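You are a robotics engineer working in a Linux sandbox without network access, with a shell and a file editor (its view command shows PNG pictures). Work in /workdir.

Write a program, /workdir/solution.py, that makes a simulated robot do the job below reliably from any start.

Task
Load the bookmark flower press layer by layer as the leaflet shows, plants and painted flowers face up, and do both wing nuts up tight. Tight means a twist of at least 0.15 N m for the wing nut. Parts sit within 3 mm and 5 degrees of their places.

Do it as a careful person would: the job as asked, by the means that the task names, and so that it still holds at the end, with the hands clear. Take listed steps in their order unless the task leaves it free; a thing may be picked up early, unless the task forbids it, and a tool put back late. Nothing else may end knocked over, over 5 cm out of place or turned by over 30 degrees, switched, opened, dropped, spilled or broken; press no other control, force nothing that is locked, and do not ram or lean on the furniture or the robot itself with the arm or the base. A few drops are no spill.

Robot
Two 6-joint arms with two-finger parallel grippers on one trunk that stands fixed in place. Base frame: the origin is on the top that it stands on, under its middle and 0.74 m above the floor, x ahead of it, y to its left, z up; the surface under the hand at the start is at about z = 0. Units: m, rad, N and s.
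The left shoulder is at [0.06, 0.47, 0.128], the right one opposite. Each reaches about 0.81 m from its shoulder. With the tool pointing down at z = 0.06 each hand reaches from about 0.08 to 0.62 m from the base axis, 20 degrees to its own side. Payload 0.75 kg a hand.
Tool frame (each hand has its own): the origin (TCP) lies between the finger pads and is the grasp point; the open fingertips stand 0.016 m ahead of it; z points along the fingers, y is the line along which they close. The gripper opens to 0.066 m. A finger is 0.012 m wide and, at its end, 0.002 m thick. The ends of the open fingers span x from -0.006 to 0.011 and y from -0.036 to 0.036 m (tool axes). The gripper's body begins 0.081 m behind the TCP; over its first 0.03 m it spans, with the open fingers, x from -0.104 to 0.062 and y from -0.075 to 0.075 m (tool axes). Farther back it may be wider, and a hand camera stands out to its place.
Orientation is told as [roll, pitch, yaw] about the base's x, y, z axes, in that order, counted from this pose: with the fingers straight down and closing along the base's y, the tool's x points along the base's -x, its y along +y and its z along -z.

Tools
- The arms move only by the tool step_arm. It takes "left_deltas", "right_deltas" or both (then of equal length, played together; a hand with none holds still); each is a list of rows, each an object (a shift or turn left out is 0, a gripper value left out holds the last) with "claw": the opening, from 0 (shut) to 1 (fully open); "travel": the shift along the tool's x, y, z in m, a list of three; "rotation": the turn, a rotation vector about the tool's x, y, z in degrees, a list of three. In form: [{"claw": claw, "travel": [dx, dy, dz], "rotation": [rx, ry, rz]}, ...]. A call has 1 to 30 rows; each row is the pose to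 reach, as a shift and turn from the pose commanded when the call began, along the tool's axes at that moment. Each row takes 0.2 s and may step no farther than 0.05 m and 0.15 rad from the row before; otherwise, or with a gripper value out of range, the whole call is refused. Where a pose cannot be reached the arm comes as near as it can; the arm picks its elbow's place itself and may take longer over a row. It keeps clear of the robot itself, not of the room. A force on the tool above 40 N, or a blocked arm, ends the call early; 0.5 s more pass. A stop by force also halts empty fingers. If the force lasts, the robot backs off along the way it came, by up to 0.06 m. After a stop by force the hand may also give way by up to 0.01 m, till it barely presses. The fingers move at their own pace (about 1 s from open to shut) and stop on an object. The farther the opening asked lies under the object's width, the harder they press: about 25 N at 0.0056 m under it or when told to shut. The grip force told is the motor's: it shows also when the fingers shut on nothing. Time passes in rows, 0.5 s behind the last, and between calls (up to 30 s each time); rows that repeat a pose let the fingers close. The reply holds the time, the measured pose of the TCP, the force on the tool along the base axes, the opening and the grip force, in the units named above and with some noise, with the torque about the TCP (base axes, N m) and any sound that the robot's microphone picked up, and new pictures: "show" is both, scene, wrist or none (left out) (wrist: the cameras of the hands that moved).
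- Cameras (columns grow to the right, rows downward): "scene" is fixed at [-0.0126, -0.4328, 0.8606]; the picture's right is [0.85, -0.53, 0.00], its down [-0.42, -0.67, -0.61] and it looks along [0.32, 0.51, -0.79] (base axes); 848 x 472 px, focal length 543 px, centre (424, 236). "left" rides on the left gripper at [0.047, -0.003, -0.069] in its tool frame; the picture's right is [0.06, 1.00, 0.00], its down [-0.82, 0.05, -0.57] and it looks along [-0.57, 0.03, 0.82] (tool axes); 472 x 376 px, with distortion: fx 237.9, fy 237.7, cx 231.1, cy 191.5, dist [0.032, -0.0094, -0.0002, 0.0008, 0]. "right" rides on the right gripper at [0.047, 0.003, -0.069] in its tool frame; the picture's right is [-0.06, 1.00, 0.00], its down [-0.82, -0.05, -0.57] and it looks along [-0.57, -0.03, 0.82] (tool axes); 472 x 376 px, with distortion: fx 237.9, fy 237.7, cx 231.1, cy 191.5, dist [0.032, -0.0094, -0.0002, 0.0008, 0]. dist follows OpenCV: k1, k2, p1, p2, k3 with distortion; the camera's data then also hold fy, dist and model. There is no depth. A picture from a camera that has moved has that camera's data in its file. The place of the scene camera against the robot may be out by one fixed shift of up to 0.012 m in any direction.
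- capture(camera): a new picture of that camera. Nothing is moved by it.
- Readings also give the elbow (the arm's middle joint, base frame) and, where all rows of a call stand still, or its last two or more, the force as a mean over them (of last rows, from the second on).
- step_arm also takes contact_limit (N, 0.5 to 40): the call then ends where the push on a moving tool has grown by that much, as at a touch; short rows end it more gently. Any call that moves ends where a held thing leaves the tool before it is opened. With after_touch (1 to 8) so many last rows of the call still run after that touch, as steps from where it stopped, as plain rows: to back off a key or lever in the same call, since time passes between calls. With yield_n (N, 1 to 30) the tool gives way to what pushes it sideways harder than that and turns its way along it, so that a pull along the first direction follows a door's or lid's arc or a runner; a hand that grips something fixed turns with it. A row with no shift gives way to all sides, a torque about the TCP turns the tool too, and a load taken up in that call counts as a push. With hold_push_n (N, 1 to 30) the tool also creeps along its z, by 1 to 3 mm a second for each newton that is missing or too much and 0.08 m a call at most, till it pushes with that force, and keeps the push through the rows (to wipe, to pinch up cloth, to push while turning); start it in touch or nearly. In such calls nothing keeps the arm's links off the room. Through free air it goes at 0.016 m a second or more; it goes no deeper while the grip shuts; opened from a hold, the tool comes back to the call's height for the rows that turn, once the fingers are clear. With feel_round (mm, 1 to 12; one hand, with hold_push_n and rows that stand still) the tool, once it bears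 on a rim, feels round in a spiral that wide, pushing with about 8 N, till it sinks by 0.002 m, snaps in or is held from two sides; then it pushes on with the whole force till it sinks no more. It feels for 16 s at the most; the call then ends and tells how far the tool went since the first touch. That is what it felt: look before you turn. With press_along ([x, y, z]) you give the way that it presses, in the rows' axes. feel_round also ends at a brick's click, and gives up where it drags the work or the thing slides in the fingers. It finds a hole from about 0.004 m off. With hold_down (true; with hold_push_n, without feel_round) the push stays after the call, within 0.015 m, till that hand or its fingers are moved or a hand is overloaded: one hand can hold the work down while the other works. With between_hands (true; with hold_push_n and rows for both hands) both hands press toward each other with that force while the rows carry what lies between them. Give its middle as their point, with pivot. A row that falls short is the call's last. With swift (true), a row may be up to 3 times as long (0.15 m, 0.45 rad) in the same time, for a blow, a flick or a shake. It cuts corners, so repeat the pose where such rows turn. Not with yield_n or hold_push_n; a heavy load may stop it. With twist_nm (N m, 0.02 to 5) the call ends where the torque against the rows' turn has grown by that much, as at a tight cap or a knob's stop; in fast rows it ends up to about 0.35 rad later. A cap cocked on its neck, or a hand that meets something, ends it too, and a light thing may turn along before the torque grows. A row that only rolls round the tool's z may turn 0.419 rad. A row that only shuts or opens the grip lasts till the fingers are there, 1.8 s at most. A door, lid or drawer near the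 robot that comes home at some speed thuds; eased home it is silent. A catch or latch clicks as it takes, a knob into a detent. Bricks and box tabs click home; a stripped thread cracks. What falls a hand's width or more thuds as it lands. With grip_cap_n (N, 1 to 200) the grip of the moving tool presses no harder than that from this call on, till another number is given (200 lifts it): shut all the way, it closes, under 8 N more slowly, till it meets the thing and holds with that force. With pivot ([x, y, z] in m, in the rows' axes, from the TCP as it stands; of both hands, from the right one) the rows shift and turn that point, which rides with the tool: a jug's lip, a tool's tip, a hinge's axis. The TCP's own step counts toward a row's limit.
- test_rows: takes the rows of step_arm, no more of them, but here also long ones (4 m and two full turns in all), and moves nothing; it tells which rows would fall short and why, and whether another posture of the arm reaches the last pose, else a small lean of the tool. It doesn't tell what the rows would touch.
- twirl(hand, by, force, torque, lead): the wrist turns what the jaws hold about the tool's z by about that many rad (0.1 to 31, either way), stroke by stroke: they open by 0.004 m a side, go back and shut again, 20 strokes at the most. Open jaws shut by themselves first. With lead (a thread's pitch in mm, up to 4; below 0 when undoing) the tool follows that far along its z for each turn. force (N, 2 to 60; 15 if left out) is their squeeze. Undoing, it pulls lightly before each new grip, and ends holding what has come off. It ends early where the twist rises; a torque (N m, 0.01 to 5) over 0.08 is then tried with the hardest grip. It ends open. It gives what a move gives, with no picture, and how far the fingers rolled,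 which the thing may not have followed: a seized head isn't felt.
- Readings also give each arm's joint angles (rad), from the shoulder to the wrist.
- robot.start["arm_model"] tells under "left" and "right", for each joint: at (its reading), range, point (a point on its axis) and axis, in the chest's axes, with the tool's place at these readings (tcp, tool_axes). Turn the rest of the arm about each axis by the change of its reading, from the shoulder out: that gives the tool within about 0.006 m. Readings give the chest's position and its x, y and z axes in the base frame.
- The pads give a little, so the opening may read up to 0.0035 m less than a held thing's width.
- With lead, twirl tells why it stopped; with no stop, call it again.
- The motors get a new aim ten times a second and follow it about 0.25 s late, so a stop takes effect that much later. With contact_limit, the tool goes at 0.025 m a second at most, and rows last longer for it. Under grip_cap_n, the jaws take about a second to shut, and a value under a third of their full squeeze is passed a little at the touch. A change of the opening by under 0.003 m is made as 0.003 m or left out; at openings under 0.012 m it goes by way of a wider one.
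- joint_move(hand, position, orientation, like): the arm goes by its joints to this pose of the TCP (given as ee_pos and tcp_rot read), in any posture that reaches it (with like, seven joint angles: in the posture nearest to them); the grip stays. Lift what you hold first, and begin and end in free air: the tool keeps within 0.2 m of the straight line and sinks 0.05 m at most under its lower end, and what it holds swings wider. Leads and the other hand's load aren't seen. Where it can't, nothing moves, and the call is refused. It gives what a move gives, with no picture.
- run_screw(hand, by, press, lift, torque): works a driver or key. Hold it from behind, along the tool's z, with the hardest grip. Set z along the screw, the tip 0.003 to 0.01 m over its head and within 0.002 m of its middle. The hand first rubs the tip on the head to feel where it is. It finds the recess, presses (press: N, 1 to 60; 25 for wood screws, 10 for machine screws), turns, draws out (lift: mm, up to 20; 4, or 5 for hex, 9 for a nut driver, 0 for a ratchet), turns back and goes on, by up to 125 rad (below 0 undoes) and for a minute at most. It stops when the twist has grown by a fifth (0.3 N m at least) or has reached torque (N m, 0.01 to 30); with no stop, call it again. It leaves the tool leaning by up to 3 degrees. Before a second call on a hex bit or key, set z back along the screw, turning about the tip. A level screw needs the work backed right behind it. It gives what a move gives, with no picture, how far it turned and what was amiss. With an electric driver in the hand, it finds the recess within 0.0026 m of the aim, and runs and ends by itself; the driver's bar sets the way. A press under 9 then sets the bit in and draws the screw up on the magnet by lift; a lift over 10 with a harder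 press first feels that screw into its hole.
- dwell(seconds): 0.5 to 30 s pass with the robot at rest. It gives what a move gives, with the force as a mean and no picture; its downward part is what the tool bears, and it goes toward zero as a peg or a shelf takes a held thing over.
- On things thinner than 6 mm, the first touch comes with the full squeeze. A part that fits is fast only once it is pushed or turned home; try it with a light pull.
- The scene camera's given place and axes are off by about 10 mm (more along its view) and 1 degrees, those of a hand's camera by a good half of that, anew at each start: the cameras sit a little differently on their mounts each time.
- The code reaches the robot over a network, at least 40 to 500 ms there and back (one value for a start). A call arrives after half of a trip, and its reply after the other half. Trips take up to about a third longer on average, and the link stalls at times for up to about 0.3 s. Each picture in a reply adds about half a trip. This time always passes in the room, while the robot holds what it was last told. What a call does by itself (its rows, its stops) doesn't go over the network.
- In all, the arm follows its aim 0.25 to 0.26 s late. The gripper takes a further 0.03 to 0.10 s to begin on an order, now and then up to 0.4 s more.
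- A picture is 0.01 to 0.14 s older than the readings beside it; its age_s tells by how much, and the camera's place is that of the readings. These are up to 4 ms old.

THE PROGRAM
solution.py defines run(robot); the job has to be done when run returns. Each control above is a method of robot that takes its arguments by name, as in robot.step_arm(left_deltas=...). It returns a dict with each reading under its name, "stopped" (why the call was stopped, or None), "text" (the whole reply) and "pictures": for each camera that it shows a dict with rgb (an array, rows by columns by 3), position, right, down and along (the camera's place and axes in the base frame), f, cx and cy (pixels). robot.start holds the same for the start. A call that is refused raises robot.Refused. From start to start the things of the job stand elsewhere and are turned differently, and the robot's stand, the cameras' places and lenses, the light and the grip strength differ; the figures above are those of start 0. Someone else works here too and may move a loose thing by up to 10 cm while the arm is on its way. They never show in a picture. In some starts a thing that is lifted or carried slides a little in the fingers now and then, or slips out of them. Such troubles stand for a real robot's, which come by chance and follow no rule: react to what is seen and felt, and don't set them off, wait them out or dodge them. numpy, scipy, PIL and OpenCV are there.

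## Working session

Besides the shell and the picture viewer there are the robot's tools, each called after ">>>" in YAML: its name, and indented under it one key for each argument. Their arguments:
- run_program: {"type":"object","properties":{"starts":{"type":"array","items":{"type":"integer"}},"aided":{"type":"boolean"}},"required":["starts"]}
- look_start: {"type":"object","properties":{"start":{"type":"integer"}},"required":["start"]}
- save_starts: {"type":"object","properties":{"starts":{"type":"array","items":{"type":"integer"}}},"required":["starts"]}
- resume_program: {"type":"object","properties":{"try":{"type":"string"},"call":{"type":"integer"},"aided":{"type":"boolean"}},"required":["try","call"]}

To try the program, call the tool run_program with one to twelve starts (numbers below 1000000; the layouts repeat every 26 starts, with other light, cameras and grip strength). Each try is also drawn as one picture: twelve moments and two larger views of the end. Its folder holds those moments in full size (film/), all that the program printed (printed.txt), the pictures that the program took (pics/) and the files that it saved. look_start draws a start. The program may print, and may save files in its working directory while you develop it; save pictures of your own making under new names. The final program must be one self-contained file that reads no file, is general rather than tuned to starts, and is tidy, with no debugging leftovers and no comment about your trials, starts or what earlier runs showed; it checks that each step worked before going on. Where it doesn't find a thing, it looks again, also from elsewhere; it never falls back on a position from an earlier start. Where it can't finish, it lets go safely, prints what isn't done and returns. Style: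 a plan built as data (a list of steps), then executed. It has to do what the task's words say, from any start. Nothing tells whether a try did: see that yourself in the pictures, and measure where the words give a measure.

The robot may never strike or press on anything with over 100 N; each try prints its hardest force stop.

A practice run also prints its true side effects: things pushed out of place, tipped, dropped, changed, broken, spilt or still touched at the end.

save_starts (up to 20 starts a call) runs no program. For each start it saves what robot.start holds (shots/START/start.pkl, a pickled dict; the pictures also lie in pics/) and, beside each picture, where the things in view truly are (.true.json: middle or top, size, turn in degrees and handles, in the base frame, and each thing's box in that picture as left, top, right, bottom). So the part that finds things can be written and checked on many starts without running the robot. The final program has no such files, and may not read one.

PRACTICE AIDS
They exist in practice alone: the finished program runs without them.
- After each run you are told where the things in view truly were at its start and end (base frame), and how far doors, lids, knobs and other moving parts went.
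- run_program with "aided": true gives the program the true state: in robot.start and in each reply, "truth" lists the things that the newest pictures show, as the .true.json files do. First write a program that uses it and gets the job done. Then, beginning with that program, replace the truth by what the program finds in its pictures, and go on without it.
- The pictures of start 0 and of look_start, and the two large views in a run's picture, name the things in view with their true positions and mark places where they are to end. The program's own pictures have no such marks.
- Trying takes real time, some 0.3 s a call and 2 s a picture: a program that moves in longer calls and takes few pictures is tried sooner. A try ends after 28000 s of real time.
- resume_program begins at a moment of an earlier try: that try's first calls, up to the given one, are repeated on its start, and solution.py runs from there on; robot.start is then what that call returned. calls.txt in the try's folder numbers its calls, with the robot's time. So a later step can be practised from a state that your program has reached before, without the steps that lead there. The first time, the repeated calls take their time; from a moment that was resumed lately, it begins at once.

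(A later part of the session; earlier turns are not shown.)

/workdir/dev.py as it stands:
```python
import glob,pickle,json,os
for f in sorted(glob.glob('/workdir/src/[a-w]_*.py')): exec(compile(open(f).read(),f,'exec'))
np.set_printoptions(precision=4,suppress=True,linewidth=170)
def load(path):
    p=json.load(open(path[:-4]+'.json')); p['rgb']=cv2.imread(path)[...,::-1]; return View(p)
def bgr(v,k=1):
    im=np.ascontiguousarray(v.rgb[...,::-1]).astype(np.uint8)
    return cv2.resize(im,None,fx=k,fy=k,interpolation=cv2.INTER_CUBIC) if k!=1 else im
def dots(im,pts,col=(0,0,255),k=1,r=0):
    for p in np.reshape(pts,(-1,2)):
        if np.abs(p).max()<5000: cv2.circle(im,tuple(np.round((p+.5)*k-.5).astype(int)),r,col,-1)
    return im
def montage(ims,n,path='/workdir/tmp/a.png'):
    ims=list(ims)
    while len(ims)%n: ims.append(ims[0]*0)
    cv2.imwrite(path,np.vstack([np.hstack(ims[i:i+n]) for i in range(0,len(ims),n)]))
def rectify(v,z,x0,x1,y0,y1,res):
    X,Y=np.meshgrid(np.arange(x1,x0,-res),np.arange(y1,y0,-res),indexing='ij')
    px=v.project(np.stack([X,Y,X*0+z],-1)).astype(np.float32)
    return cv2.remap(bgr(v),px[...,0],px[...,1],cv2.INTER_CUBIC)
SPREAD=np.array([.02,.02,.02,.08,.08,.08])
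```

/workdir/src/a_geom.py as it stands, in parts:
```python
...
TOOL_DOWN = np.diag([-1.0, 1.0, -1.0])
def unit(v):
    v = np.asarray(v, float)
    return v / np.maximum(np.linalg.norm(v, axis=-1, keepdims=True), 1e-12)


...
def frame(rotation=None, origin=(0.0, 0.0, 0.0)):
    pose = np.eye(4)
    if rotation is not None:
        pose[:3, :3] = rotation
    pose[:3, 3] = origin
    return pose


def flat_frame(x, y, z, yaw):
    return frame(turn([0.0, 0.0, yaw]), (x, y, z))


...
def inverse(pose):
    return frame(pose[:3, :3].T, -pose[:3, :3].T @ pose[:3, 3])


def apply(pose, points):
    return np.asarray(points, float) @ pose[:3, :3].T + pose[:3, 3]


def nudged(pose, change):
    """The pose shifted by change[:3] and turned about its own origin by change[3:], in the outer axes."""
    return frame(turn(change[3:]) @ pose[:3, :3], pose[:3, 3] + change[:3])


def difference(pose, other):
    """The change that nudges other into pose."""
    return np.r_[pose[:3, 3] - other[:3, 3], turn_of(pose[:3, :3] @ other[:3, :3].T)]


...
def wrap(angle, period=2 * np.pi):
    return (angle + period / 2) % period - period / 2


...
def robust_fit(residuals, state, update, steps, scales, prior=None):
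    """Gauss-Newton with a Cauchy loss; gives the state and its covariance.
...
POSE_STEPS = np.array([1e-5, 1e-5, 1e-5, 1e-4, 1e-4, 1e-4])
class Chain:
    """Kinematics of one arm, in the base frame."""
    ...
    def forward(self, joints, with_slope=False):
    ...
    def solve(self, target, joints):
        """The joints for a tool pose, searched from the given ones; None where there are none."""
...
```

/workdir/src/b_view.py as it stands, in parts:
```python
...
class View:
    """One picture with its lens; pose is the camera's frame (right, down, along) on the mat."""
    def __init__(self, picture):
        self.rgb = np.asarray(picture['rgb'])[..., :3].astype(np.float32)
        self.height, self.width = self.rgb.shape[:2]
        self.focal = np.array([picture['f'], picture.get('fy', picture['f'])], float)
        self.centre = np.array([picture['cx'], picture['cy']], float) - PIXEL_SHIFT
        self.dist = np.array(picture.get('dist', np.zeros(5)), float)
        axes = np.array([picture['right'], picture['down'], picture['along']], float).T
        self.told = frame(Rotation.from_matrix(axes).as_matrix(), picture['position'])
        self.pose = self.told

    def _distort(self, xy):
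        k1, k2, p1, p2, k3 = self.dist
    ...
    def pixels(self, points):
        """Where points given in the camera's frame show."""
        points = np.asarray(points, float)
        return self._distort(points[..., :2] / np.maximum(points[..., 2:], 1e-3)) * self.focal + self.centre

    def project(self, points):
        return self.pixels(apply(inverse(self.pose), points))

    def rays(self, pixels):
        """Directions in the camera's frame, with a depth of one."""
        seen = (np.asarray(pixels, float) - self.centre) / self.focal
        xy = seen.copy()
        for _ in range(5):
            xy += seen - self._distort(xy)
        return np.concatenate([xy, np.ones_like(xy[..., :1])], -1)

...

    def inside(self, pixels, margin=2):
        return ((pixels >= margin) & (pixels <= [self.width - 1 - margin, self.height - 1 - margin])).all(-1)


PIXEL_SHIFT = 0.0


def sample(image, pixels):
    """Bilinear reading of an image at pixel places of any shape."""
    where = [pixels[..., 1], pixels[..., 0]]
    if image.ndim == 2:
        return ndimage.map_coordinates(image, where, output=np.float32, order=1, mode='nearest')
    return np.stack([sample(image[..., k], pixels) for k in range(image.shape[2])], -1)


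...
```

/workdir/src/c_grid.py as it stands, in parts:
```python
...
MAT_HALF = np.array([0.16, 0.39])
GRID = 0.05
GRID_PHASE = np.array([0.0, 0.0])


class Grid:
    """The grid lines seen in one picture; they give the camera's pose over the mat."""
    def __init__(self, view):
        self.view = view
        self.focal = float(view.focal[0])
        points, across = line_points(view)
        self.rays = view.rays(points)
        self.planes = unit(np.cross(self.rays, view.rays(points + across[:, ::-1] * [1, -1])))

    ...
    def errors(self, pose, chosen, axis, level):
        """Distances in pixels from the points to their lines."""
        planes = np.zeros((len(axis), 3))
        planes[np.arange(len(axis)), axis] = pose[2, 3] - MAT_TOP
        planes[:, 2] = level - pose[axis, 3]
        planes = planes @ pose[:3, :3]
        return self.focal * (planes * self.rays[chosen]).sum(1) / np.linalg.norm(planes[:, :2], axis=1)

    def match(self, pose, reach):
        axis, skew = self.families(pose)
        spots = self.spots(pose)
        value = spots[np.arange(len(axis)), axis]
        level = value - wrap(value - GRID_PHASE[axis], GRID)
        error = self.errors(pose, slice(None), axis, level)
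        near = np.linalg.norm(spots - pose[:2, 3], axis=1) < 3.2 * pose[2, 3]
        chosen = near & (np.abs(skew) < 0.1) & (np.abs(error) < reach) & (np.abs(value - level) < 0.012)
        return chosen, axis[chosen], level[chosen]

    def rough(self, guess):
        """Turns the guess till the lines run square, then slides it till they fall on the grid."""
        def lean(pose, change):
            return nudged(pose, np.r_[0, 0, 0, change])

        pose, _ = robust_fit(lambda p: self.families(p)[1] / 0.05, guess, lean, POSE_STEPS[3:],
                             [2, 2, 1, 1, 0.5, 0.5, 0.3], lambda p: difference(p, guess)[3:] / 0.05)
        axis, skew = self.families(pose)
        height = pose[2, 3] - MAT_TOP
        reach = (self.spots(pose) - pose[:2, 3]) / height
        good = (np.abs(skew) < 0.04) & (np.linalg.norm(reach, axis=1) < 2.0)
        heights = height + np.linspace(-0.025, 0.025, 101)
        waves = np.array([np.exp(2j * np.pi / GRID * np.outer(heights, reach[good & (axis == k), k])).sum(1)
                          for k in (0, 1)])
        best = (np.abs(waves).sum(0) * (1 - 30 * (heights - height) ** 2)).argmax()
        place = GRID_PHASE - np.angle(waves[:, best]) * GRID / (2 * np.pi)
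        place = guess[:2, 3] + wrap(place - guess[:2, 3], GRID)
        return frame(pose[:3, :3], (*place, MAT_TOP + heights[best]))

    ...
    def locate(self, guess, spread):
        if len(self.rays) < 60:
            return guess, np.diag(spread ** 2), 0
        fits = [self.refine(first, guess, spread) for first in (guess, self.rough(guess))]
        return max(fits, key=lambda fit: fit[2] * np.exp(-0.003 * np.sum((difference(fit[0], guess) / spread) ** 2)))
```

```bash
cd /workdir; cat > t7.py <<'E'
from dev import *
from scipy.optimize import least_squares
import copy
M=flat_frame(.375,-.015,0,0)
mounts=pickle.load(open('tmp/mount2.pkl','rb'))
for s in (1,3):
  st,log=pickle.load(open('runs/005_start%s/log.pkl'%s,'rb'))
  chest=frame(np.array(st['chest axes']).T,st['chest position'])
  for hand in ('right','left'):
    ch=Chain(st['arm_model'][hand],chest); D=[]
    for h,tag,qc,r in [(hand,'pose',0,st)]+log:
        if h!=hand or tag not in('roll','pose'): continue
        T=frame(Rotation.from_euler('xyz',r[h+'_tcp_rot']).as_matrix()@TOOL_DOWN,r[h+'_ee_pos'])
        q=ch.solve(T,np.array(r[h+'_joint angles'])[Chain.JOINTS])
        v=View(r['pictures'][h]); g=Grid(v); p,c,n=g.locate(inverse(M)@v.told,SPREAD)
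        ch_,ax,lv=g.match(p,1.2); D.append((q,p,v,g,v.pixels(g.rays[ch_])[::3],ax[::3],lv[::3],T))
    v0=D[0][2]; print(s,hand,v0.focal,v0.centre,v0.dist)
    def errs(x,d,pose):
        v=copy.copy(d[2]); v.focal=v.focal*(1+x[0]*np.ones(2)+np.array([0,x[4]])); v.centre=v.centre+x[1:3]*238; v.dist=v.dist+[x[3],0,0,0,0]
        g=copy.copy(d[3]); g.rays=v.rays(d[4]); return g.errors(pose,slice(None),d[5],d[6]*(1+x[5]*d[5]))
    for free in (0,1):
        f=least_squares(lambda x:np.concatenate([errs(x[:6]*free,d,nudged(d[1],x[6+6*i:12+6*i])) for i,d in enumerate(D)]),np.zeros(6+6*len(D)),loss='soft_l1',f_scale=.3,x_scale=1e-3,max_nfev=8)
        print(' free',free,'med %.3f'%np.median(np.abs(f.fun)),'df,dcx,dcy,dk1,dfy,aspect',(f.x[:6]*[238,238,238,1,238,1]).round(4))
        P=[M@nudged(d[1],f.x[6+6*i:12+6*i]) for i,d in enumerate(D)]
        def res(x):
            X=nudged(mounts[s,hand],x[6:12])
            return np.r_[np.ravel([difference(ch.forward(d[0]+x[:6])@X,p)*[1,1,1,.15,.15,.15] for d,p in zip(D,P)])*1e3,x[6:12]/[.002,.002,.002,.02,.02,.02]*.3]
        g=least_squares(res,np.zeros(12),x_scale=1e-2); print('   kin rms %.2f'%g.fun[:-6].std())
    if s==3: print(g.fun[:-6].reshape(-1,6).round(1))
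E
python3 t7.py
```

```text
1 right [237.9 237.7] [231.1 191.5] [ 0.032  -0.0094 -0.0002  0.0008  0.    ]
 free 0 med 0.179 df,dcx,dcy,dk1,dfy,aspect [ 0.3604  0.0069  0.9749  0.006  -0.7388 -0.0003]
   kin rms 0.63
 free 1 med 0.107 df,dcx,dcy,dk1,dfy,aspect [ 7.9754 -0.2981  4.0008  0.0015  0.7209  0.0079]
   kin rms 1.20
1 left [237.9 237.7] [231.1 191.5] [ 0.032  -0.0094 -0.0002  0.0008  0.    ]
 free 0 med 0.153 df,dcx,dcy,dk1,dfy,aspect [-0.6587 -0.0636 -0.3991 -0.0014 -0.7785  0.002 ]
   kin rms 1.02
 free 1 med 0.098 df,dcx,dcy,dk1,dfy,aspect [6.4927 0.0471 3.2164 0.0012 0.6181 0.0078]
   kin rms 1.57
3 right [237.9 237.7] [231.1 191.5] [ 0.032  -0.0094 -0.0002  0.0008  0.    ]
 free 0 med 0.171 df,dcx,dcy,dk1,dfy,aspect [-0.     -0.352   0.6733 -0.0005 -0.4423  0.0046]
   kin rms 0.70
 free 1 med 0.102 df,dcx,dcy,dk1,dfy,aspect [ 6.3213 -0.2528  2.8923  0.0014  0.731   0.0081]
   kin rms 1.02
[[ 2.3 -1.3 -3.8  0.6  0.7 -0. ]
 [-0.7  1.2  0.1  0.  -0.7 -0.1]
 [-0.2  0.9 -0.3 -0.2 -0.3  0.1]
 [-0.1 -0.1 -0.3  0.1  0.5  0.1]
 [-0.6 -0.4 -0.2  0.4  0.6 -0. ]
 [-0.4  0.6 -0.2 -0.1 -0.1  0. ]
 [-0.2  0.4  1.5 -0.1  0.1 -0.1]
 [-2.9 -0.2  1.3  0.2 -0.7 -0. ]
 [-0.6 -1.5  1.  -0.4 -0.3 -0.3]
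 [ 1.9  1.7  2.   0.   2.7  0.3]]
3 left [237.9 237.7] [231.1 191.5] [ 0.032  -0.0094 -0.0002  0.0008  0.    ]
 free 0 med 0.147 df,dcx,dcy,dk1,dfy,aspect [-0.4559 -2.3434  0.3135  0.0185  0.7246  0.0086]
   kin rms 0.73
 free 1 med 0.092 df,dcx,dcy,dk1,dfy,aspect [ 6.0624 -0.6238  3.4463 -0.0003  0.302   0.0077]
   kin rms 1.39
[[ 1.2 -1.4 -6.9 -0.1  0.7 -0.3]
 [-0.3 -2.1  0.1 -0.  -0.2 -0.1]
 [-0.  -1.4  0.3  0.1 -0.2  0. ]
 [ 0.5  0.3  0.1  0.1  0.8  0.1]
 [-0.1  0.1  0.5  0.3  1.1  0.1]
 [ 0.4 -0.7  0.1  0.2 -0.1 -0.4]
 [-1.  -0.5  1.8  0.1 -0.1  0.4]
 [-3.4 -0.   2.3 -0.3 -0.6  0.4]
 [ 1.   2.2  1.6  0.5 -0.4  0.6]
 [ 2.8 -1.3  1.4  1.   3.2 -0. ]]
```

```bash
cd /workdir; cat > t8.py <<'E'
from dev import *
from scipy.optimize import least_squares
from scipy.sparse import lil_matrix
import copy
M=flat_frame(.375,-.015,0,0)
mounts=pickle.load(open('tmp/mount2.pkl','rb'))
D=[];G=[]
for s in (1,3,4):
  st,log=pickle.load(open('runs/005_start%s/log.pkl'%s,'rb'))
  chest=frame(np.array(st['chest axes']).T,st['chest position'])
  for hand in ('right','left'):
    ch=Chain(st['arm_model'][hand],chest); G.append((s,hand,ch,[]))
    for h,tag,qc,r in [(hand,'pose',0,st)]+log:
        if h!=hand or tag not in('roll','pose'): continue
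        T=frame(Rotation.from_euler('xyz',r[h+'_tcp_rot']).as_matrix()@TOOL_DOWN,r[h+'_ee_pos'])
        q=ch.solve(T,np.array(r[h+'_joint angles'])[Chain.JOINTS])
        v=View(r['pictures'][h]); g=Grid(v); p,c,n=g.locate(inverse(M)@v.told,SPREAD)
        ch_,ax,lv=g.match(p,2); G[-1][3].append(len(D)); D.append((q,p,v,g,v.pixels(g.rays[ch_])[::3],ax[::3],lv[::3],T))
idx=[(np.round(d[6]/.05).astype(int)+np.where(d[5]==0,4,17)).clip(0,25) for d in D]
def errs(x,i,pose,free):
    d=D[i]; g=copy.copy(d[3]); v=copy.copy(d[2]); L=x[26:32]*free
    v.focal=v.focal*(1+L[0]+np.array([0,L[4]])); v.centre=v.centre+L[1:3]*238; v.dist=v.dist+[L[3],0,0,0,0]; g.rays=v.rays(d[4])
    return g.errors(pose,slice(None),d[5],d[6]+x[idx[i]])
for free in (0,1):
    x=np.zeros(32); P=[d[1] for d in D]
    for it in range(6):
        H=np.zeros((32,32)); b=np.zeros(32); K=[]; E=[]
        for i in range(len(D)):
            e=errs(x,i,P[i],free); w=1/(1+(e/.25)**2); E.append(e)
            A=np.stack([errs(x+np.eye(32)[k]*1e-5,i,P[i],free)-e for k in range(32)],1)/1e-5
            B=np.stack([errs(x,i,nudged(P[i],np.eye(6)[k]*1e-5),free)-e for k in range(6)],1)/1e-5
            BB=np.linalg.inv(B.T@(B*w[:,None])); AB=A.T@(B*w[:,None])
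            H+=A.T@(A*w[:,None])-AB@BB@AB.T; b+=A.T@(w*e)-AB@BB@B.T@(w*e); K.append((BB@B.T@(w*e),BB@AB.T))
        H+=np.eye(32)*1e5*np.r_[np.ones(26),np.ones(6)*1e-3]; b+=x*1e5*np.r_[np.ones(26),np.ones(6)*1e-3]
        dx=-np.linalg.solve(H,b); x+=dx; P=[nudged(p,-k[0]-k[1]@dx) for p,k in zip(P,K)]
    print('free',free,'med',np.median(np.abs(np.concatenate(E))),'\n x',(x[:9]*1e3).round(2),'\n y',(x[9:26]*1e3).round(2),'\n lens',x[26:]*[238,238,238,1,238,1])
    for s,hand,ch,I in G:
        def res(y):
            X=nudged(mounts[s,hand],y[6:12])
            return np.r_[np.ravel([difference(ch.forward(D[i][0]+y[:6]-y[13:19]*ch.forward(D[i][0],True)[1][2])@X,M@frame(P[i][:3,:3],(P[i][:3,3]-[0,0,.008])*(1+y[12])+[0,0,.008]))*[1,1,1,.15,.15,.15] for i in I])*1e3,y[6:12]/[.002,.002,.002,.02,.02,.02]*.3,y[13:]*3]
        g=least_squares(res,np.zeros(19),x_scale=1e-2); print('   kin rms %.2f'%g.fun[:-12].std(),'scale %.4f'%g.x[12],(g.x[13:]*1e3).round(0))
print(np.bincount(np.concatenate(idx)))
E
python3 t8.py
```

```text
free 0 med 0.06372542764606841 
 x [ 0.    0.9   0.72  0.49  0.3  -0.45 -0.57 -1.4   0.  ] 
 y [ 0.   -0.22 -0.56 -0.36 -0.06  0.02  0.26  0.06  0.39 -0.08 -0.27  0.    0.03  0.39 -0.01  0.39  0.  ] 
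 lens [0. 0. 0. 0. 0. 0.]
   kin rms 0.22 scale -0.0050 [  0.  -7.  20.  27. -72.   0.]
   kin rms 0.71 scale -0.0086 [ -0.  10.  23.   6. -86.  -1.]
   kin rms 0.32 scale -0.0045 [  0.  -7.   1.  25. -12.  -0.]
   kin rms 0.46 scale -0.0089 [  0. -11.  49. -26.  57.   1.]
   kin rms 0.48 scale -0.0039 [  0.  14. -91.   8. 153.   0.]
   kin rms 0.52 scale -0.0094 [ -0.   6.  16.  11. -32.   0.]
free 1 med 0.05735767021698434 
 x [ 0.    0.89  0.71  0.5   0.33 -0.42 -0.56 -1.44  0.  ] 
 y [ 0.   -0.16 -0.33 -0.49 -0.12 -0.07  0.2   0.02  0.35 -0.08 -0.25  0.04  0.09  0.46  0.01  0.33  0.  ] 
 lens [ 0.3556 -0.3559 -0.229   0.0002  0.0263  0.    ]
   kin rms 0.20 scale -0.0056 [  0.  -9.  25.  21. -71.   0.]
   kin rms 0.71 scale -0.0082 [  0.  13.  21.   9. -86.  -1.]
   kin rms 0.30 scale -0.0051 [ -0.  -9.   6.  18. -10.  -0.]
   kin rms 0.44 scale -0.0088 [  0.  -7.  42. -19.  55.   1.]
   kin rms 0.48 scale -0.0046 [  0.  12. -83.   1. 156.   0.]
   kin rms 0.50 scale -0.0090 [  0.   9.  14.  14. -34.   0.]
[   0 3145 2523 3926 1184 3940  462   51    0    0   18   13  454   82 1983 1486 1441 1814 1583 1488 2109  311  430   59   57]
```

```bash
cd /workdir; python3 - <<'E'
s=open('src/b_view.py').read()
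s=s.replace("float) - PIXEL_SHIFT","float) - 0.5").replace("\n\nPIXEL_SHIFT = 0.0\n\n","\n")
s=s.replace("        self.pose = self.told\n","        self.pose = self.told\n        self.hidden = np.zeros((self.height, self.width), np.uint8)\n")
s=s.replace('''    def inside(self, pixels, margin=2):
        return ((pixels >= margin) & (pixels <= [self.width - 1 - margin, self.height - 1 - margin])).all(-1)
''','''    def inside(self, pixels, margin=2):
        return ((pixels >= margin) & (pixels <= [self.width - 1 - margin, self.height - 1 - margin])).all(-1)

    def clear(self, pixels):
        """Which pixels lie in the picture and are not hidden."""
        at = np.clip(np.round(pixels), 0, [self.width - 1, self.height - 1]).astype(int)
        return self.inside(pixels) & (self.hidden[at[..., 1], at[..., 0]] == 0)

    def hide(self, outline, margin=3):
        corners = np.round(np.clip(outline, -3000, 3000)).astype(np.int32)
        cv2.fillPoly(self.hidden, [corners], 1)
        cv2.polylines(self.hidden, [corners], True, 1, 2 * margin)
''')
open('src/b_view.py','w').write(s)
s=open('src/c_grid.py').read()
s=s.replace("GRID_PHASE = np.array([0.0, 0.0])\n","""GRID_LINES = (np.arange(-3, 4) * 0.05 + 1e-3 * np.array([0.9, 0.72, 0.49, 0.3, -0.45, -0.57, -1.4]),
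              np.arange(-7, 8) * 0.05 + 1e-3 * np.array([-.22,-.5,-.36,-.06,.02,.26,.06,.39,-.08,-.27,0,.03,.39,0,.39]))


def nearest_line(axis, value):
    level = np.empty_like(value)
    for k, lines in enumerate(GRID_LINES):
        level[axis == k] = lines[np.abs(value[axis == k, None] - lines).argmin(1)]
    return level
""")
s=s.replace("level = value - wrap(value - GRID_PHASE[axis], GRID)","level = nearest_line(axis, value)").replace("place = GRID_PHASE - np.angle","place = -np.angle")
s=s.replace("        self.rays = view.rays(points)\n","        shown = view.clear(points)\n        points, across = points[shown], across[shown]\n        self.rays = view.rays(points)\n")
open('src/c_grid.py','w').write(s)
E
cat > src/d_edges.py <<'E'


# ---------------------------------------------------------------- fitting outlines

def normals_in(view, pose, points, along, outward):
    """Pixels of outline points (pose: the thing in the camera's frame) and the outward normals there."""
    pixels = view.pixels(apply(pose, points))
    tangent = unit(view.pixels(apply(pose, points + 1e-4 * along)) - pixels)
    normals = tangent[:, ::-1] * [1, -1]
    side = ((view.pixels(apply(pose, points + 1e-4 * outward)) - pixels) * normals).sum(1)
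    return pixels, normals * np.where(side < 0, -1, 1)[:, None]


def find_edges(image, pixels, normals, reach):
    """Where the image rises most steeply along each normal, and how steeply."""
    offsets = np.arange(-reach - 1.5, reach + 1.51, 0.5)
    profile = sample(image, pixels[:, None] + offsets[None, :, None] * normals[:, None])
    rise = 2 * ndimage.gaussian_filter1d(profile, 1.2, axis=1, order=1)
    best = (rise * (1 - 0.35 * (offsets / (reach + 1.5)) ** 2))[:, 2:-2].argmax(1) + 2
    rows = np.arange(len(best))
    before, peak, after = rise[rows, best - 1], rise[rows, best], rise[rows, best + 1]
    between = np.clip((after - before) / np.maximum(2 * (2 * peak - before - after), 1e-6), -1.5, 1.5)
    return pixels + (offsets[best] + 0.5 * between)[:, None] * normals, np.where(np.abs(between) < 1.2, peak, 0)


def finger_outline(gap, side):
    """The corners of one finger's outline as its camera sees it, in the tool's frame."""
    corners = np.array([[0.01505, 0.01558, -0.014], [0.0094, 0.001, 0.016], [0.0094, 0.0, 0.016],
                        [-0.0008, 0.0, 0.016], [-0.01483, 0.00393, -0.024]])
    corners[:, 1] = (corners[:, 1] + gap / 2) * side
    return corners


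def finger_edges(gap, side):
    corners = finger_outline(gap, side)
    points, along, outward = [], [], []
    for start, count, out in ((0, 14, (1, 0, 0)), (2, 10, (0, -side, 0)), (3, 16, (0, -side, 0))):
        run = corners[start + 1] - corners[start]
        points.append(corners[start] + np.outer(np.linspace(0.15, 0.85, count), run))
        along.append(np.tile(unit(run), (count, 1)))
        outward.append(np.tile(out, (count, 1)))
    return [np.vstack(part).astype(float) for part in (points, along, outward)]


def hide_fingers(view, mount, gap):
    for side in (-1, 1):
        corners = finger_outline(gap, side)
        top = corners[1] + np.outer(np.linspace(2.4, 0, 8), corners[0] - corners[1])
        bottom = corners[3] + np.outer(np.linspace(0, 2.4, 8), corners[4] - corners[3])
        pixels = view.pixels(apply(inverse(mount), np.vstack([top, corners[2], bottom])))
        view.hide(np.vstack([pixels, [view.centre + [side * 900, 900]]]))


def fit_mount(shots, told):
    """The camera's true frame in the tool's frame, from (view, finger gap) pairs; and the share that fits."""
    spread = np.array([0.008, 0.008, 0.012, 0.012, 0.012, 0.012])
    models = [(view, finger_edges(gap, side)) for view, gap in shots for side in (-1, 1)]

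    def fitted(mount, found, width):
        def errors(pose):
            return np.concatenate([((view.pixels(apply(inverse(pose), model[0])) - spots) * normals).sum(1)[good]
                                   for (view, model), (spots, normals, good) in zip(models, found)])
        mount, _ = robust_fit(errors, mount, nudged, POSE_STEPS, width, lambda p: difference(p, told) / spread)
        return mount, errors(mount)

    found = []
    shifts = np.stack(np.meshgrid(np.arange(-70, 71, 2), np.arange(-70, 71, 2)), -1).reshape(-1, 1, 2)
    for view, model in models:
        pixels, normals = normals_in(view, inverse(told), *model)
        light = np.clip(cv2.GaussianBlur(view.rgb.max(2), (0, 0), 1.0), 45, 85)
        score = (sample(light, pixels + shifts + 3 * normals) - sample(light, pixels + shifts - 3 * normals)).sum(1)
        found.append((pixels + shifts[score.argmax()], normals, np.ones(len(pixels), bool)))
    mount, error = fitted(told, found, [50, 20, 8, 4])
    for reach in (6, 4, 2, 2):
        found = []
        for view, model in models:
            pixels, normals = normals_in(view, inverse(mount), *model)
            light = view.rgb.max(2)
            spots, rise = find_edges(np.minimum(light, 95) if reach > 2 else light, pixels, normals, reach)
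            found.append((spots, normals, (rise > 6) & view.inside(spots)))
        mount, error = fitted(mount, found, [reach / 4] * 2)
    return mount, float((np.abs(error) < 0.8).sum()) / (40 * len(models))


class Slab:
    """A flat part with two holes. Its frame: the middle of the top face, x along it, z up."""

    def __init__(self, length, width, height, holes=True):
        self.half = np.array([length, width]) / 2
        self.height = height
        self.holes = np.array([[-HOLE_SPAN / 2, 0, 0], [HOLE_SPAN / 2, 0, 0]])
        self.drilled = holes

    def corners(self):
        return np.array([[x * self.half[0], y * self.half[1], z] for z in (0, -self.height)
                         for x, y in ((-1, -1), (1, -1), (1, 1), (-1, 1))])

    def face(self):
        x, y = np.meshgrid(np.linspace(-0.92, 0.92, 36), np.linspace(-0.85, 0.85, 9))
        return np.stack([x.ravel() * self.half[0], y.ravel() * self.half[1], 0 * x.ravel()], 1)

    def edges(self, eye):
        """Outline points seen from eye, with their directions along and outward, and which are on holes."""
        parts = []
        for axis, count in ((0, 16), (1, 44)):
            for sign in (-1, 1):
                along, outward = np.eye(3)[1 - axis], sign * np.eye(3)[axis]
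                lower = sign * eye[axis] > self.half[axis]
                points = np.outer(np.linspace(-1, 1, count) * (self.half[1 - axis] - 0.004), along)
                points += outward * self.half[axis] - [0, 0, self.height * lower]
                parts.append((points, np.tile(along, (count, 1)), np.tile(outward, (count, 1)), np.zeros(count, bool)))
        angle = np.linspace(0, 2 * np.pi, 20, endpoint=False)
        ring = np.stack([np.cos(angle), np.sin(angle), 0 * angle], 1)
        for hole in self.holes if self.drilled else ():
            parts.append((hole + HOLE_RADIUS * ring, ring[:, [1, 0, 2]] * [-1, 1, 0], -ring, np.ones(20, bool)))
        return [np.concatenate(part) for part in zip(*parts)]


HOLE_SPAN = 0.165
HOLE_RADIUS = 0.0035
STRIP = Slab(0.19, 0.054, 0.004)
BOARD = Slab(0.2, 0.058, 0.012)
BASE = Slab(0.2, 0.058, 0.012, holes=False)


def slab_edges(view, slab, pose, reach):
    """The outline points that show, where they are found, their normals and whether an edge is there."""
    seen = inverse(view.pose) @ pose
    face = view.pixels(apply(seen, slab.face()))
    points, along, outward, on_hole = slab.edges(inverse(seen)[:3, 3])
    pixels, normals = normals_in(view, seen, points, along, outward)
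    shown = view.clear(pixels + 2 * normals) & view.clear(pixels - 2 * normals) & (apply(seen, points)[:, 2] > 0.02)
    if view.clear(face).sum() < 12 or shown.sum() < 12:
        return points[:0], pixels[:0], normals[:0], on_hole[:0], on_hole[:0]
    points, pixels, normals, on_hole = points[shown], pixels[shown], normals[shown], on_hole[shown]
    colour = np.median(sample(view.rgb, face[view.clear(face)]), 0).astype(np.float32)
    tint = unit(colour).astype(np.float32)
    other_tint = np.linalg.norm(view.rgb - (view.rgb @ tint)[..., None] * tint, axis=2)
    spots, rise = find_edges(other_tint, pixels, normals, reach)
    good = rise > 3.5
    if on_hole.any():
        other = np.linalg.norm(view.rgb - colour, axis=2)
        spots[on_hole], rise = find_edges(other, pixels[on_hole], normals[on_hole], min(reach, 4))
        good[on_hole] = rise > 12
    return points, spots, normals, good, on_hole


def fit_slab(views, slab, guess, spread, reaches=(10, 6, 3, 2, 1.5)):
    """The pose of a flat part, the share of its visible outline that fits, and the covariance."""
    pose, cover, error, shown = guess, np.diag(np.square(spread)), np.zeros(0), 0
    for reach in reaches:
        found = [slab_edges(view, slab, pose, reach) for view in views]
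        shown = sum(len(part[0]) for part in found)
        if sum(part[3].sum() for part in found) < 12:
            return pose, 0.0, cover

        def errors(state):
            return np.concatenate([((view.project(apply(state, points)) - spots) * normals).sum(1)[good]
                                   for view, (points, spots, normals, good, _) in zip(views, found)])
        pose, cover = robust_fit(errors, pose, nudged, POSE_STEPS, [reach / 3, reach / 4],
                                 lambda p: difference(p, guess) / spread)
        error = errors(pose)
    return pose, float((np.abs(error) < 0.9).sum()) / max(shown, 40), cover
E
cat > t9.py <<'E'
from dev import *
import time
mounts=pickle.load(open('tmp/mount2.pkl','rb'))
def tool(r,h): return frame(Rotation.from_euler('xyz',r[h+'_tcp_rot']).as_matrix()@TOOL_DOWN,r[h+'_ee_pos'])
for s in range(26):
    st=pickle.load(open(f'shots/{s}/start.pkl','rb')); o=''
    for h in('right','left'):
        v=View(st['pictures'][h]); told=inverse(tool(st,h))@v.told; t=time.time()
        X,sh=fit_mount([(v,st[h+'_finger_gap'])],told)
        o+=' %s %.2f %s'%(h,sh,(difference(X,told)*1e3).round(0))
        if (s,h) in mounts: o+=' tip err %s'%(apply(X@inverse(mounts[s,h]),[0,0,.016])*1e3).round(2)
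    print(s,o,st['pictures']['left']['f'],st['pictures']['left']['rgb'].shape)
E
python3 t9.py
```

```text
0  right 1.00 [ -6.  -7.   4.   8. -15.  11.] left 0.99 [  6.   1. -10.  -7.  -7.   3.] 237.9 (376, 472, 3)
1  right 0.97 [-4.  4. -0.  8.  0.  1.] tip err [ 0.14 -0.2  15.99] left 0.96 [  7.   1. -13.   3.  -1. -13.] tip err [ 0.17 -0.25 16.12] 237.9 (376, 472, 3)
2  right 0.95 [ 0. -8.  2. -2. -7.  7.] left 1.00 [ 3. -6. -7. -0. -2.  5.] 237.9 (376, 472, 3)
3  right 1.00 [ 1. -4. -1.  3. -9.  4.] tip err [ 0.33 -0.17 15.93] left 0.99 [ 1. -1. -2.  1.  4.  2.] tip err [ 0.17 -0.22 15.95] 237.9 (376, 472, 3)
4  right 0.97 [ 0. -3. -0. -5. -3.  4.] tip err [ 0.24 -0.19 15.88] left 0.99 [-1.  2. 12. -5. -6. -5.] tip err [ 0.2  -0.2  15.96] 237.9 (376, 472, 3)
5  right 0.97 [ 3. -1.  3. -5. -5. 10.] left 0.99 [-9. -3.  1. -2. -5.  3.] 237.9 (376, 472, 3)
6  right 0.95 [ -7.   2.  10.  -2. -12.   6.] left 0.95 [ 8. -5. -8. -8.  5.  5.] 237.9 (376, 472, 3)
7  right 0.95 [-7.  2.  9. -2. -4. -2.] left 0.93 [ -5.   3.   4.   2.   2. -13.] 237.9 (376, 472, 3)
8  right 0.94 [-7. -1.  2. -1. -3.  1.] left 1.00 [ 1.  5.  7. -7.  1. -1.] 237.9 (376, 472, 3)
9  right 0.95 [ 4.  8.  5. -8. -5.  5.] left 0.97 [ 5.  1. -1. -9. -4. -1.] 237.9 (376, 472, 3)
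10  right 0.96 [ 3.  2.  0. -1. -3.  5.] left 0.99 [-1. -3. -2. -5. -4.  4.] 237.9 (376, 472, 3)
11  right 0.96 [-3.  3. -1. -6. -4.  3.] left 1.00 [  5.  -1.  -1.   2.  -4. -10.] 237.9 (376, 472, 3)
12  right 0.97 [-3.  0.  2.  0. -2. 10.] left 1.00 [ 5.  5. -1.  3. -4. -0.] 237.9 (376, 472, 3)
13  right 1.00 [ 2.  3. 10. -0.  2.  7.] left 0.95 [ 1. -0. -0. -4. -5. -6.] 237.9 (376, 472, 3)
14  right 0.97 [-6.  0.  4.  5. -1. -3.] left 1.00 [ 2. -5.  8. -3.  6.  9.] 237.9 (376, 472, 3)
15  right 0.99 [ 1.  2. -2. -2.  2.  2.] left 0.99 [-3.  2. 12. -2. -2. -6.] 237.9 (376, 472, 3)
16  right 0.97 [-4.  0.  7. -1. -5. -0.] left 1.00 [-7.  0. 12.  3. -5.  0.] 237.9 (376, 472, 3)
17  right 0.97 [  6.   3. -14.  -3.  -3.   6.] left 0.99 [ 6.  1. -2.  1.  1. -9.] 237.9 (376, 472, 3)
18  right 0.93 [ 1. -6.  1. 11. -7.  2.] left 0.96 [  0.   3.   4.  -6. -13.   1.] 237.9 (376, 472, 3)
19  right 1.00 [ 4. -1. -5. -3. -8.  3.] left 0.99 [ 4.  0. -1.  0. -6. -6.] 237.9 (376, 472, 3)
20  right 0.96 [-2.  2.  5. 11.  3.  5.] left 0.97 [ 0. -8.  1.  4. -3. -1.] 237.9 (376, 472, 3)
21  right 0.99 [ 8.  3. -3.  5.  2.  2.] left 1.00 [-7. -2. 10.  7.  1. -8.] 237.9 (376, 472, 3)
22  right 1.00 [ 9.  0.  1. 18.  2. -4.] left 0.99 [-2.  7.  3.  0.  2. -2.] 237.9 (376, 472, 3)
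23  right 0.97 [ 7. -2.  0.  8. -2. -3.] left 0.99 [  6.   2.  -9.  -1. -13. -12.] 237.9 (376, 472, 3)
24  right 0.96 [-5. -0. 10.  9. -2.  0.] left 0.91 [-5.  3.  9. -9. -0.  8.] 237.9 (376, 472, 3)
25  right 0.97 [ 0. -2. -7.  6. -7.  1.] left 0.96 [-1.  6.  6.  3.  5.  4.] 237.9 (376, 472, 3)
```

```bash
cd /workdir; cat >> dev.py <<'E'
def tool(r,h): return frame(Rotation.from_euler('xyz',r[h+'_tcp_rot']).as_matrix()@TOOL_DOWN,r[h+'_ee_pos'])
MATY={0:.035,20:.035,14:.085,19:.085,22:.085}
def matpose(s): return flat_frame(.375,MATY.get(s%26,-.015),0,0)
NOM=[(STRIP,flat_frame(x,y,.021,np.pi/2)) for x in(-.1,-.005,.09) for y in(-.255,.255)]+[(BASE,flat_frame(-.015,0,.02,np.pi/2)),(BOARD,flat_frame(.095,0,.02,np.pi/2))]
E
cat > t10.py <<'E'
from dev import *
import copy
D=[]
def add(s,st,r,h):
    v=View(r['pictures'][h]); v0=View(st['pictures'][h])
    if (s,h) not in MO: MO[s,h]=fit_mount([(v0,.066)],inverse(tool(st,h))@v0.told)[0]
    hide_fingers(v,MO[s,h],r[h+'_finger_gap'])
    g=Grid(v); p,c,n=g.locate(inverse(matpose(s))@tool(r,h)@MO[s,h],SPREAD); v.pose=p
    if n<500: return
    c,ax,lv=g.match(p,1.5); S=[]
    for slab,P in NOM[:7]:
        if np.linalg.norm(P[:3,3]-p[:3,3])>.4: continue
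        pts,sp,no,good,oh=slab_edges(v,slab,P,3)
        if good.sum()>20 and good.mean()>.5: S.append((P,pts[good],sp[good],no[good],oh[good]))
    D.append((v,g,g.rays[c][::2],ax[::2],lv[::2],S))
MO={}
for s in (1,3,4):
    st,log=pickle.load(open('runs/005_start%s/log.pkl'%s,'rb'))
    for h,tag,qc,r in log:
        if tag in('roll','pose'): add(s,st,r,h)
for s in range(26):
    st=pickle.load(open(f'shots/{s}/start.pkl','rb'))
    for h in('left','right'): add(s,st,st,h)
print(len(D))
N=28
def errs(x,d,pose):
    v,g,rays,ax,lv,S=d; g=copy.copy(g); g.rays=rays; idx=np.round(lv/.05).astype(int)+np.where(ax==0,3,14)
    e=[g.errors(nudged(pose,np.r_[0,0,-x[25],0,0,0]),slice(None),ax,lv+x[idx])*2]
    for P,pts,sp,no,oh in S:
        q=pts.copy(); c=np.sign(q[:,:1])*[HOLE_SPAN/2,0,0]
        q[oh]=(c*(1+x[22]/HOLE_SPAN)+(q-c)*(1+x[23]/HOLE_RADIUS))[oh]
        e.append(((v.pixels(apply(inverse(pose)@P,q))-sp)*no).sum(1)+x[24]*100*~oh+x[26]*100*oh)
    return np.concatenate(e)
x=np.zeros(N); P=[d[0].pose for d in D]
for it in range(7):
    H=np.zeros((N,N)); b=np.zeros(N); K=[]; E=[]
    for i,d in enumerate(D):
        e=errs(x,d,P[i]); w=1/(1+(e/.5)**2); E.append(e)
        A=np.stack([errs(x+np.eye(N)[k]*1e-5,d,P[i])-e for k in range(N)],1)/1e-5
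        B=np.stack([errs(x,d,nudged(P[i],np.eye(6)[k]*1e-5))-e for k in range(6)],1)/1e-5
        BB=np.linalg.inv(B.T@(B*w[:,None])); AB=A.T@(B*w[:,None])
        H+=A.T@(A*w[:,None])-AB@BB@AB.T; b+=A.T@(w*e)-AB@BB@B.T@(w*e); K.append((BB@B.T@(w*e),BB@AB.T))
    H+=np.eye(N)*1e3; b+=x*1e3
    dx=-np.linalg.solve(H,b); x+=dx; P=[nudged(p,-k[0]-k[1]@dx) for p,k in zip(P,K)]
print('grid med',np.median(np.abs(np.concatenate([e[:len(d[3])] for e,d in zip(E,D)])))/2,'slab med',np.median(np.abs(np.concatenate([e[len(d[3]):] for e,d in zip(E,D)]))))
print(((GRID_LINES[0]+x[:7])*1e3).round(2).tolist()); print(((GRID_LINES[1]+x[7:22])*1e3).round(2).tolist()); print('span',HOLE_SPAN+x[22],'r',HOLE_RADIUS+x[23],'bias',x[24]*100,x[26]*100,'dz',x[25])
ims=[]
for i in (4,5,7,15,24,33):
    v=D[i][0]; im=bgr(v); 
    for Pp,pts,sp,no,oh in D[i][5]: dots(im,sp)
    im[v.hidden>0]//=2; im[...,1][v.hidden>0]+=50; ims.append(im)
montage(ims,3)
E
python3 t10.py
```

```text
101
grid med 0.07397197298447777 slab med 0.43859521394881146
[-148.46, -98.9, -49.36, 0.22, 49.2, 98.84, 147.57]
[-348.36, -299.32, -249.21, -199.08, -149.26, -99.27, -49.7, 0.35, 49.64, 99.22, 149.23, 199.03, 249.14, 298.48, 348.55]
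span 0.1658352121755044 r 0.004000831712333791 bias 0.8444129831613901 0.4413117478912885 dz -0.0003557657145374839
```

View /workdir/tmp/a.png

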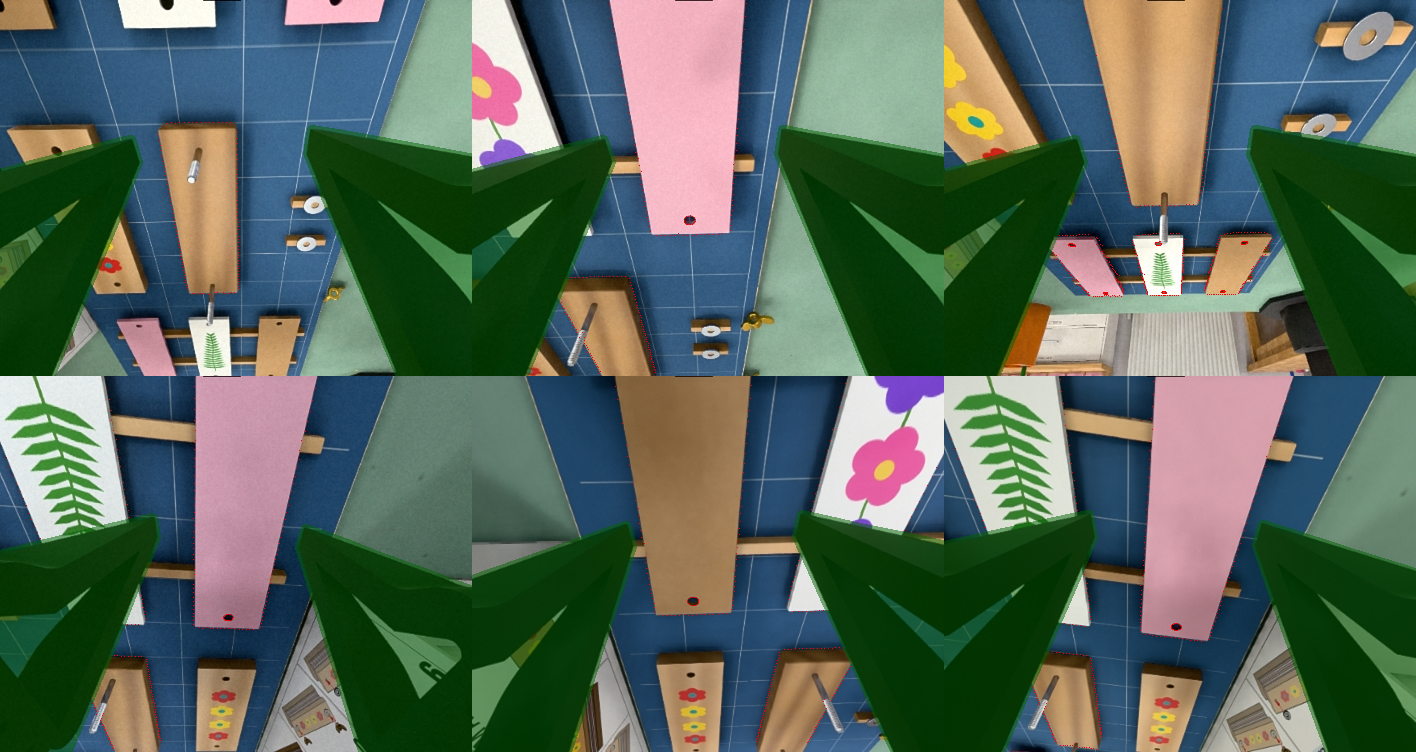

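```bash
cd /workdir; python3 - <<'E'
s=open('src/c_grid.py').read()
import re
a=s.index("GRID_LINES = ("); b=s.index("\n\ndef nearest_line")
s=s[:a]+"""GRID_LINES = (1e-3 * np.array([-148.46, -98.9, -49.36, 0.22, 49.2, 98.84, 147.57]),
              1e-3 * np.array([-348.36, -299.32, -249.21, -199.08, -149.26, -99.27, -49.7, 0.35,
                               49.64, 99.22, 149.23, 199.03, 249.14, 298.48, 348.55]))
"""+s[b:]
s=s.replace("GRID = 0.05","GRID = 0.0497")
open('src/c_grid.py','w').write(s)
E
cat > t11.py <<'E'
from dev import *
import matplotlib
E
cat > t11.py <<'E'
from dev import *
np.set_printoptions(precision=0,suppress=True,linewidth=200)
for s,h in ((1,'right'),(3,'right'),(4,'left')):
    st,log=pickle.load(open('runs/005_start%s/log.pkl'%s,'rb'))
    r=[x[3] for x in log if x[0]==h and x[1]=='pose'][0]
    v=View(r['pictures'][h]); v0=View(st['pictures'][h]); X=fit_mount([(v0,.066)],inverse(tool(st,h))@v0.told)[0]; hide_fingers(v,X,.066)
    v.pose=Grid(v).locate(inverse(matpose(s))@tool(r,h)@X,SPREAD)[0]
    slab,P=NOM[0 if h=='right' else 1]; seen=inverse(v.pose)@P
    pts,al,ow,oh=slab.edges(inverse(seen)[:3,3]); px,no=normals_in(v,seen,pts,al,ow)
    for name,sl in(('side-',slice(32,76)),('side+',slice(76,120))):
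        ok=v.clear(px[sl])&(px[sl,1]<130); o=np.arange(-3.5,3.6,.5)
        pr=np.median(sample(v.rgb,px[sl][ok][:,None]+o[None,:,None]*no[sl][ok][:,None]),0)
        print(s,h,name,ok.sum(),'eye',inverse(seen)[:3,3]*1e3); print(pr.T[[0,2]])
E
python3 t11.py
```

```text
1 right side- 12 eye [-21.   9. 122.]
[[245. 244. 243. 241. 234. 203. 152. 106.  72.  57.  54.  51.  50.  50.  50.]
 [196. 197. 199. 201. 203. 185. 153. 121. 104. 102. 105. 108. 110. 111. 112.]]
1 right side+ 12 eye [-21.   9. 122.]
[[240. 239. 240. 241. 239. 226. 200. 151.  98.  57.  35.  26.  23.  22.  21.]
 [191. 190. 191. 193. 195. 191. 175. 136. 103.  74.  67.  68.  72.  75.  75.]]
3 right side- 13 eye [-26.  -1. 124.]
[[208. 208. 207. 206. 197. 175. 136.  96.  68.  53.  50.  48.  48.  47.  47.]
 [176. 177. 179. 182. 180. 167. 141. 115. 101.  95.  98. 102. 103. 105. 106.]]
3 right side+ 12 eye [-26.  -1. 124.]
[[208. 207. 207. 207. 206. 199. 177. 135.  91.  54.  34.  27.  23.  21.  21.]
 [173. 173. 173. 175. 176. 175. 161. 129.  98.  75.  66.  66.  68.  71.  72.]]
4 left side- 12 eye [ 51.   5. 111.]
[[254. 253. 252. 247. 230. 204. 162. 123.  98.  81.  76.  74.  74.  73.  73.]
 [140. 142. 146. 151. 152. 145. 133. 123. 121. 123. 130. 135. 138. 140. 140.]]
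4 left side+ 12 eye [ 51.   5. 111.]
[[250. 250. 250. 248. 243. 231. 203. 166. 123.  87.  66.  54.  49.  48.  47.]
 [132. 132. 134. 137. 140. 139. 131. 116. 100.  91.  88.  94. 102. 106. 108.]]
```

```bash
cd /workdir; python3 - <<'E'
s=open('src/d_edges.py').read()
a=s.index("def find_edges("); b=s.index("def finger_outline")
s=s[:a]+'''def find_edges(image, pixels, normals, reach, inner=None):
    """The sharpest edge along each normal, and its steepness.

    In a grey image only rises count. inner(colours) weighs the edges by what lies just inside them.
    """
    offsets = np.arange(-reach - 3.0, reach + 3.01, 0.5)
    profile = sample(image, pixels[:, None] + offsets[None, :, None] * normals[:, None])
    rise = 2 * ndimage.gaussian_filter1d(profile, 1.2, axis=1, order=1)
    if image.ndim == 3:
        rise = np.linalg.norm(rise, axis=2) / np.sqrt(3)
    peaks = (rise[:, 5:-5] >= rise[:, 4:-6]) & (rise[:, 5:-5] >= rise[:, 6:-4])
    worth = peaks * rise[:, 5:-5] * (1 - 0.5 * (offsets[5:-5] / (reach + 1)) ** 2)
    if inner is not None:
        worth = worth * inner(profile[:, :-10])
    rows, best = np.arange(len(worth)), worth.argmax(1) + 5
    before, peak, after = rise[rows, best - 1], rise[rows, best], rise[rows, best + 1]
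    between = np.clip((after - before) / np.maximum(2 * (2 * peak - before - after), 1e-6), -0.5, 0.5)
    return pixels + (offsets[best] + 0.5 * between)[:, None] * normals, worth.max(1)


'''+s[b:]
a=s.index("    def edges(self, eye):"); b=s.index("def fit_slab(")
s=s[:a]+'''    def edges(self, eye):
        """Outline points seen from eye: places, directions along and outward, and how sharply each is defined."""
        parts = []
        for axis, count in ((0, 16), (1, 44)):
            for sign in (-1, 1):
                along, outward = np.eye(3)[1 - axis], sign * np.eye(3)[axis]
                wall = self.height * (sign * eye[axis] - self.half[axis]) / (eye @ eye)
                points = np.outer(np.linspace(-1, 1, count) * (self.half[1 - axis] - 0.004), along)
                points += outward * self.half[axis] - [0, 0, self.height / 2 if 0 < wall < 0.012 else 0]
                parts.append((points, np.tile(along, (count, 1)), np.tile(outward, (count, 1)),
                              np.full(count, 1.0 if wall < 0.001 else 0.4)))
        angle = np.linspace(0, 2 * np.pi, 20, endpoint=False)
        ring = np.stack([np.cos(angle), np.sin(angle), 0 * angle], 1)
        for hole in self.holes if self.drilled else ():
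            parts.append((hole + HOLE_RADIUS * ring, ring[:, [1, 0, 2]] * [-1, 1, 0], -ring, np.ones(20)))
        return [np.concatenate(part) for part in zip(*parts)]


HOLE_SPAN = 0.166
HOLE_RADIUS = 0.0036
STRIP = Slab(0.19, 0.054, 0.004)
BOARD = Slab(0.2, 0.058, 0.012)
BASE = Slab(0.2, 0.058, 0.012, holes=False)


def slab_edges(view, slab, pose, reach):
    """The outline points that show, where their edges are found, the normals, and weights (0: no edge)."""
    seen = inverse(view.pose) @ pose
    face = view.pixels(apply(seen, slab.face()))
    points, along, outward, weight = slab.edges(inverse(seen)[:3, 3])
    pixels, normals = normals_in(view, seen, points, along, outward)
    shown = view.clear(pixels + 2 * normals) & view.clear(pixels - 2 * normals) & (apply(seen, points)[:, 2] > 0.02)
    if view.clear(face).sum() < 12 or shown.sum() < 12:
        return points[:0], pixels[:0], normals[:0], weight[:0]
    colour = np.median(sample(view.rgb, face[view.clear(face)]), 0)

    def like_top(colours):
        tint = np.linalg.norm(unit(colours + 10) - unit(colour + 10), axis=-1)
        shade = np.minimum(colours.sum(-1) / colour.sum(), 0.85) / 0.85
        return np.exp(-(tint / 0.12) ** 2) * shade ** 3

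    spots, rise = find_edges(view.rgb, pixels[shown], normals[shown], reach, like_top)
    return points[shown], spots, normals[shown], weight[shown] * np.clip(rise / 12, 0, 1) * (rise > 3)


'''+s[b:]
a=s.index("def fit_slab(")
s=s[:a]+'''def fit_slab(views, slab, guess, spread, reaches=(10, 6, 3, 2, 1.5)):
    """The pose of a flat part, the share of its visible outline that fits, and the covariance."""
    pose, cover, error, shown = guess, np.diag(np.square(spread)), np.zeros(0), 0
    for reach in reaches:
        found = [slab_edges(view, slab, pose, reach) for view in views]
        weights = np.concatenate([part[3] for part in found])
        shown = len(weights)
        if np.count_nonzero(weights) < 12:
            return pose, 0.0, cover

        def errors(state):
            return weights * np.concatenate([((view.project(apply(state, points)) - spots) * normals).sum(1)
                                             for view, (points, spots, normals, _) in zip(views, found)])
        pose, cover = robust_fit(errors, pose, nudged, POSE_STEPS, [reach / 3, reach / 4],
                                 lambda p: difference(p, guess) / spread)
        error = errors(pose)[weights > 0] / np.sqrt(weights[weights > 0])
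    return pose, float((np.abs(error) < 0.8).sum()) / max(shown, 40), cover
'''
open('src/d_edges.py','w').write(s)
s=open('t10.py').read()
s=s.replace("pts,sp,no,good,oh=slab_edges(v,slab,P,3)","pts,sp,no,good=slab_edges(v,slab,P,3); good=good>.9; oh=np.abs(pts[:,1])+.9*np.abs(np.abs(pts[:,0])-HOLE_SPAN/2)<.006").replace("good.mean()>.5","good.mean()>.2").replace("lv/.05","lv/.0497")
open('t10.py','w').write(s)
E
python3 t10.py
```

```text
101
grid med 0.07309273237232701 slab med 0.16691466792573645
[-148.36, -98.83, -49.32, 0.22, 49.15, 98.74, 147.36]
[-347.99, -299.03, -249.02, -198.92, -149.14, -99.19, -49.65, 0.35, 49.58, 99.13, 149.1, 198.87, 248.96, 298.27, 348.29]
span 0.16599193634225953 r 0.004079978775162489 bias 0.15841645215531588 0.42206766611225505 dz 0.00015211199248684932
```

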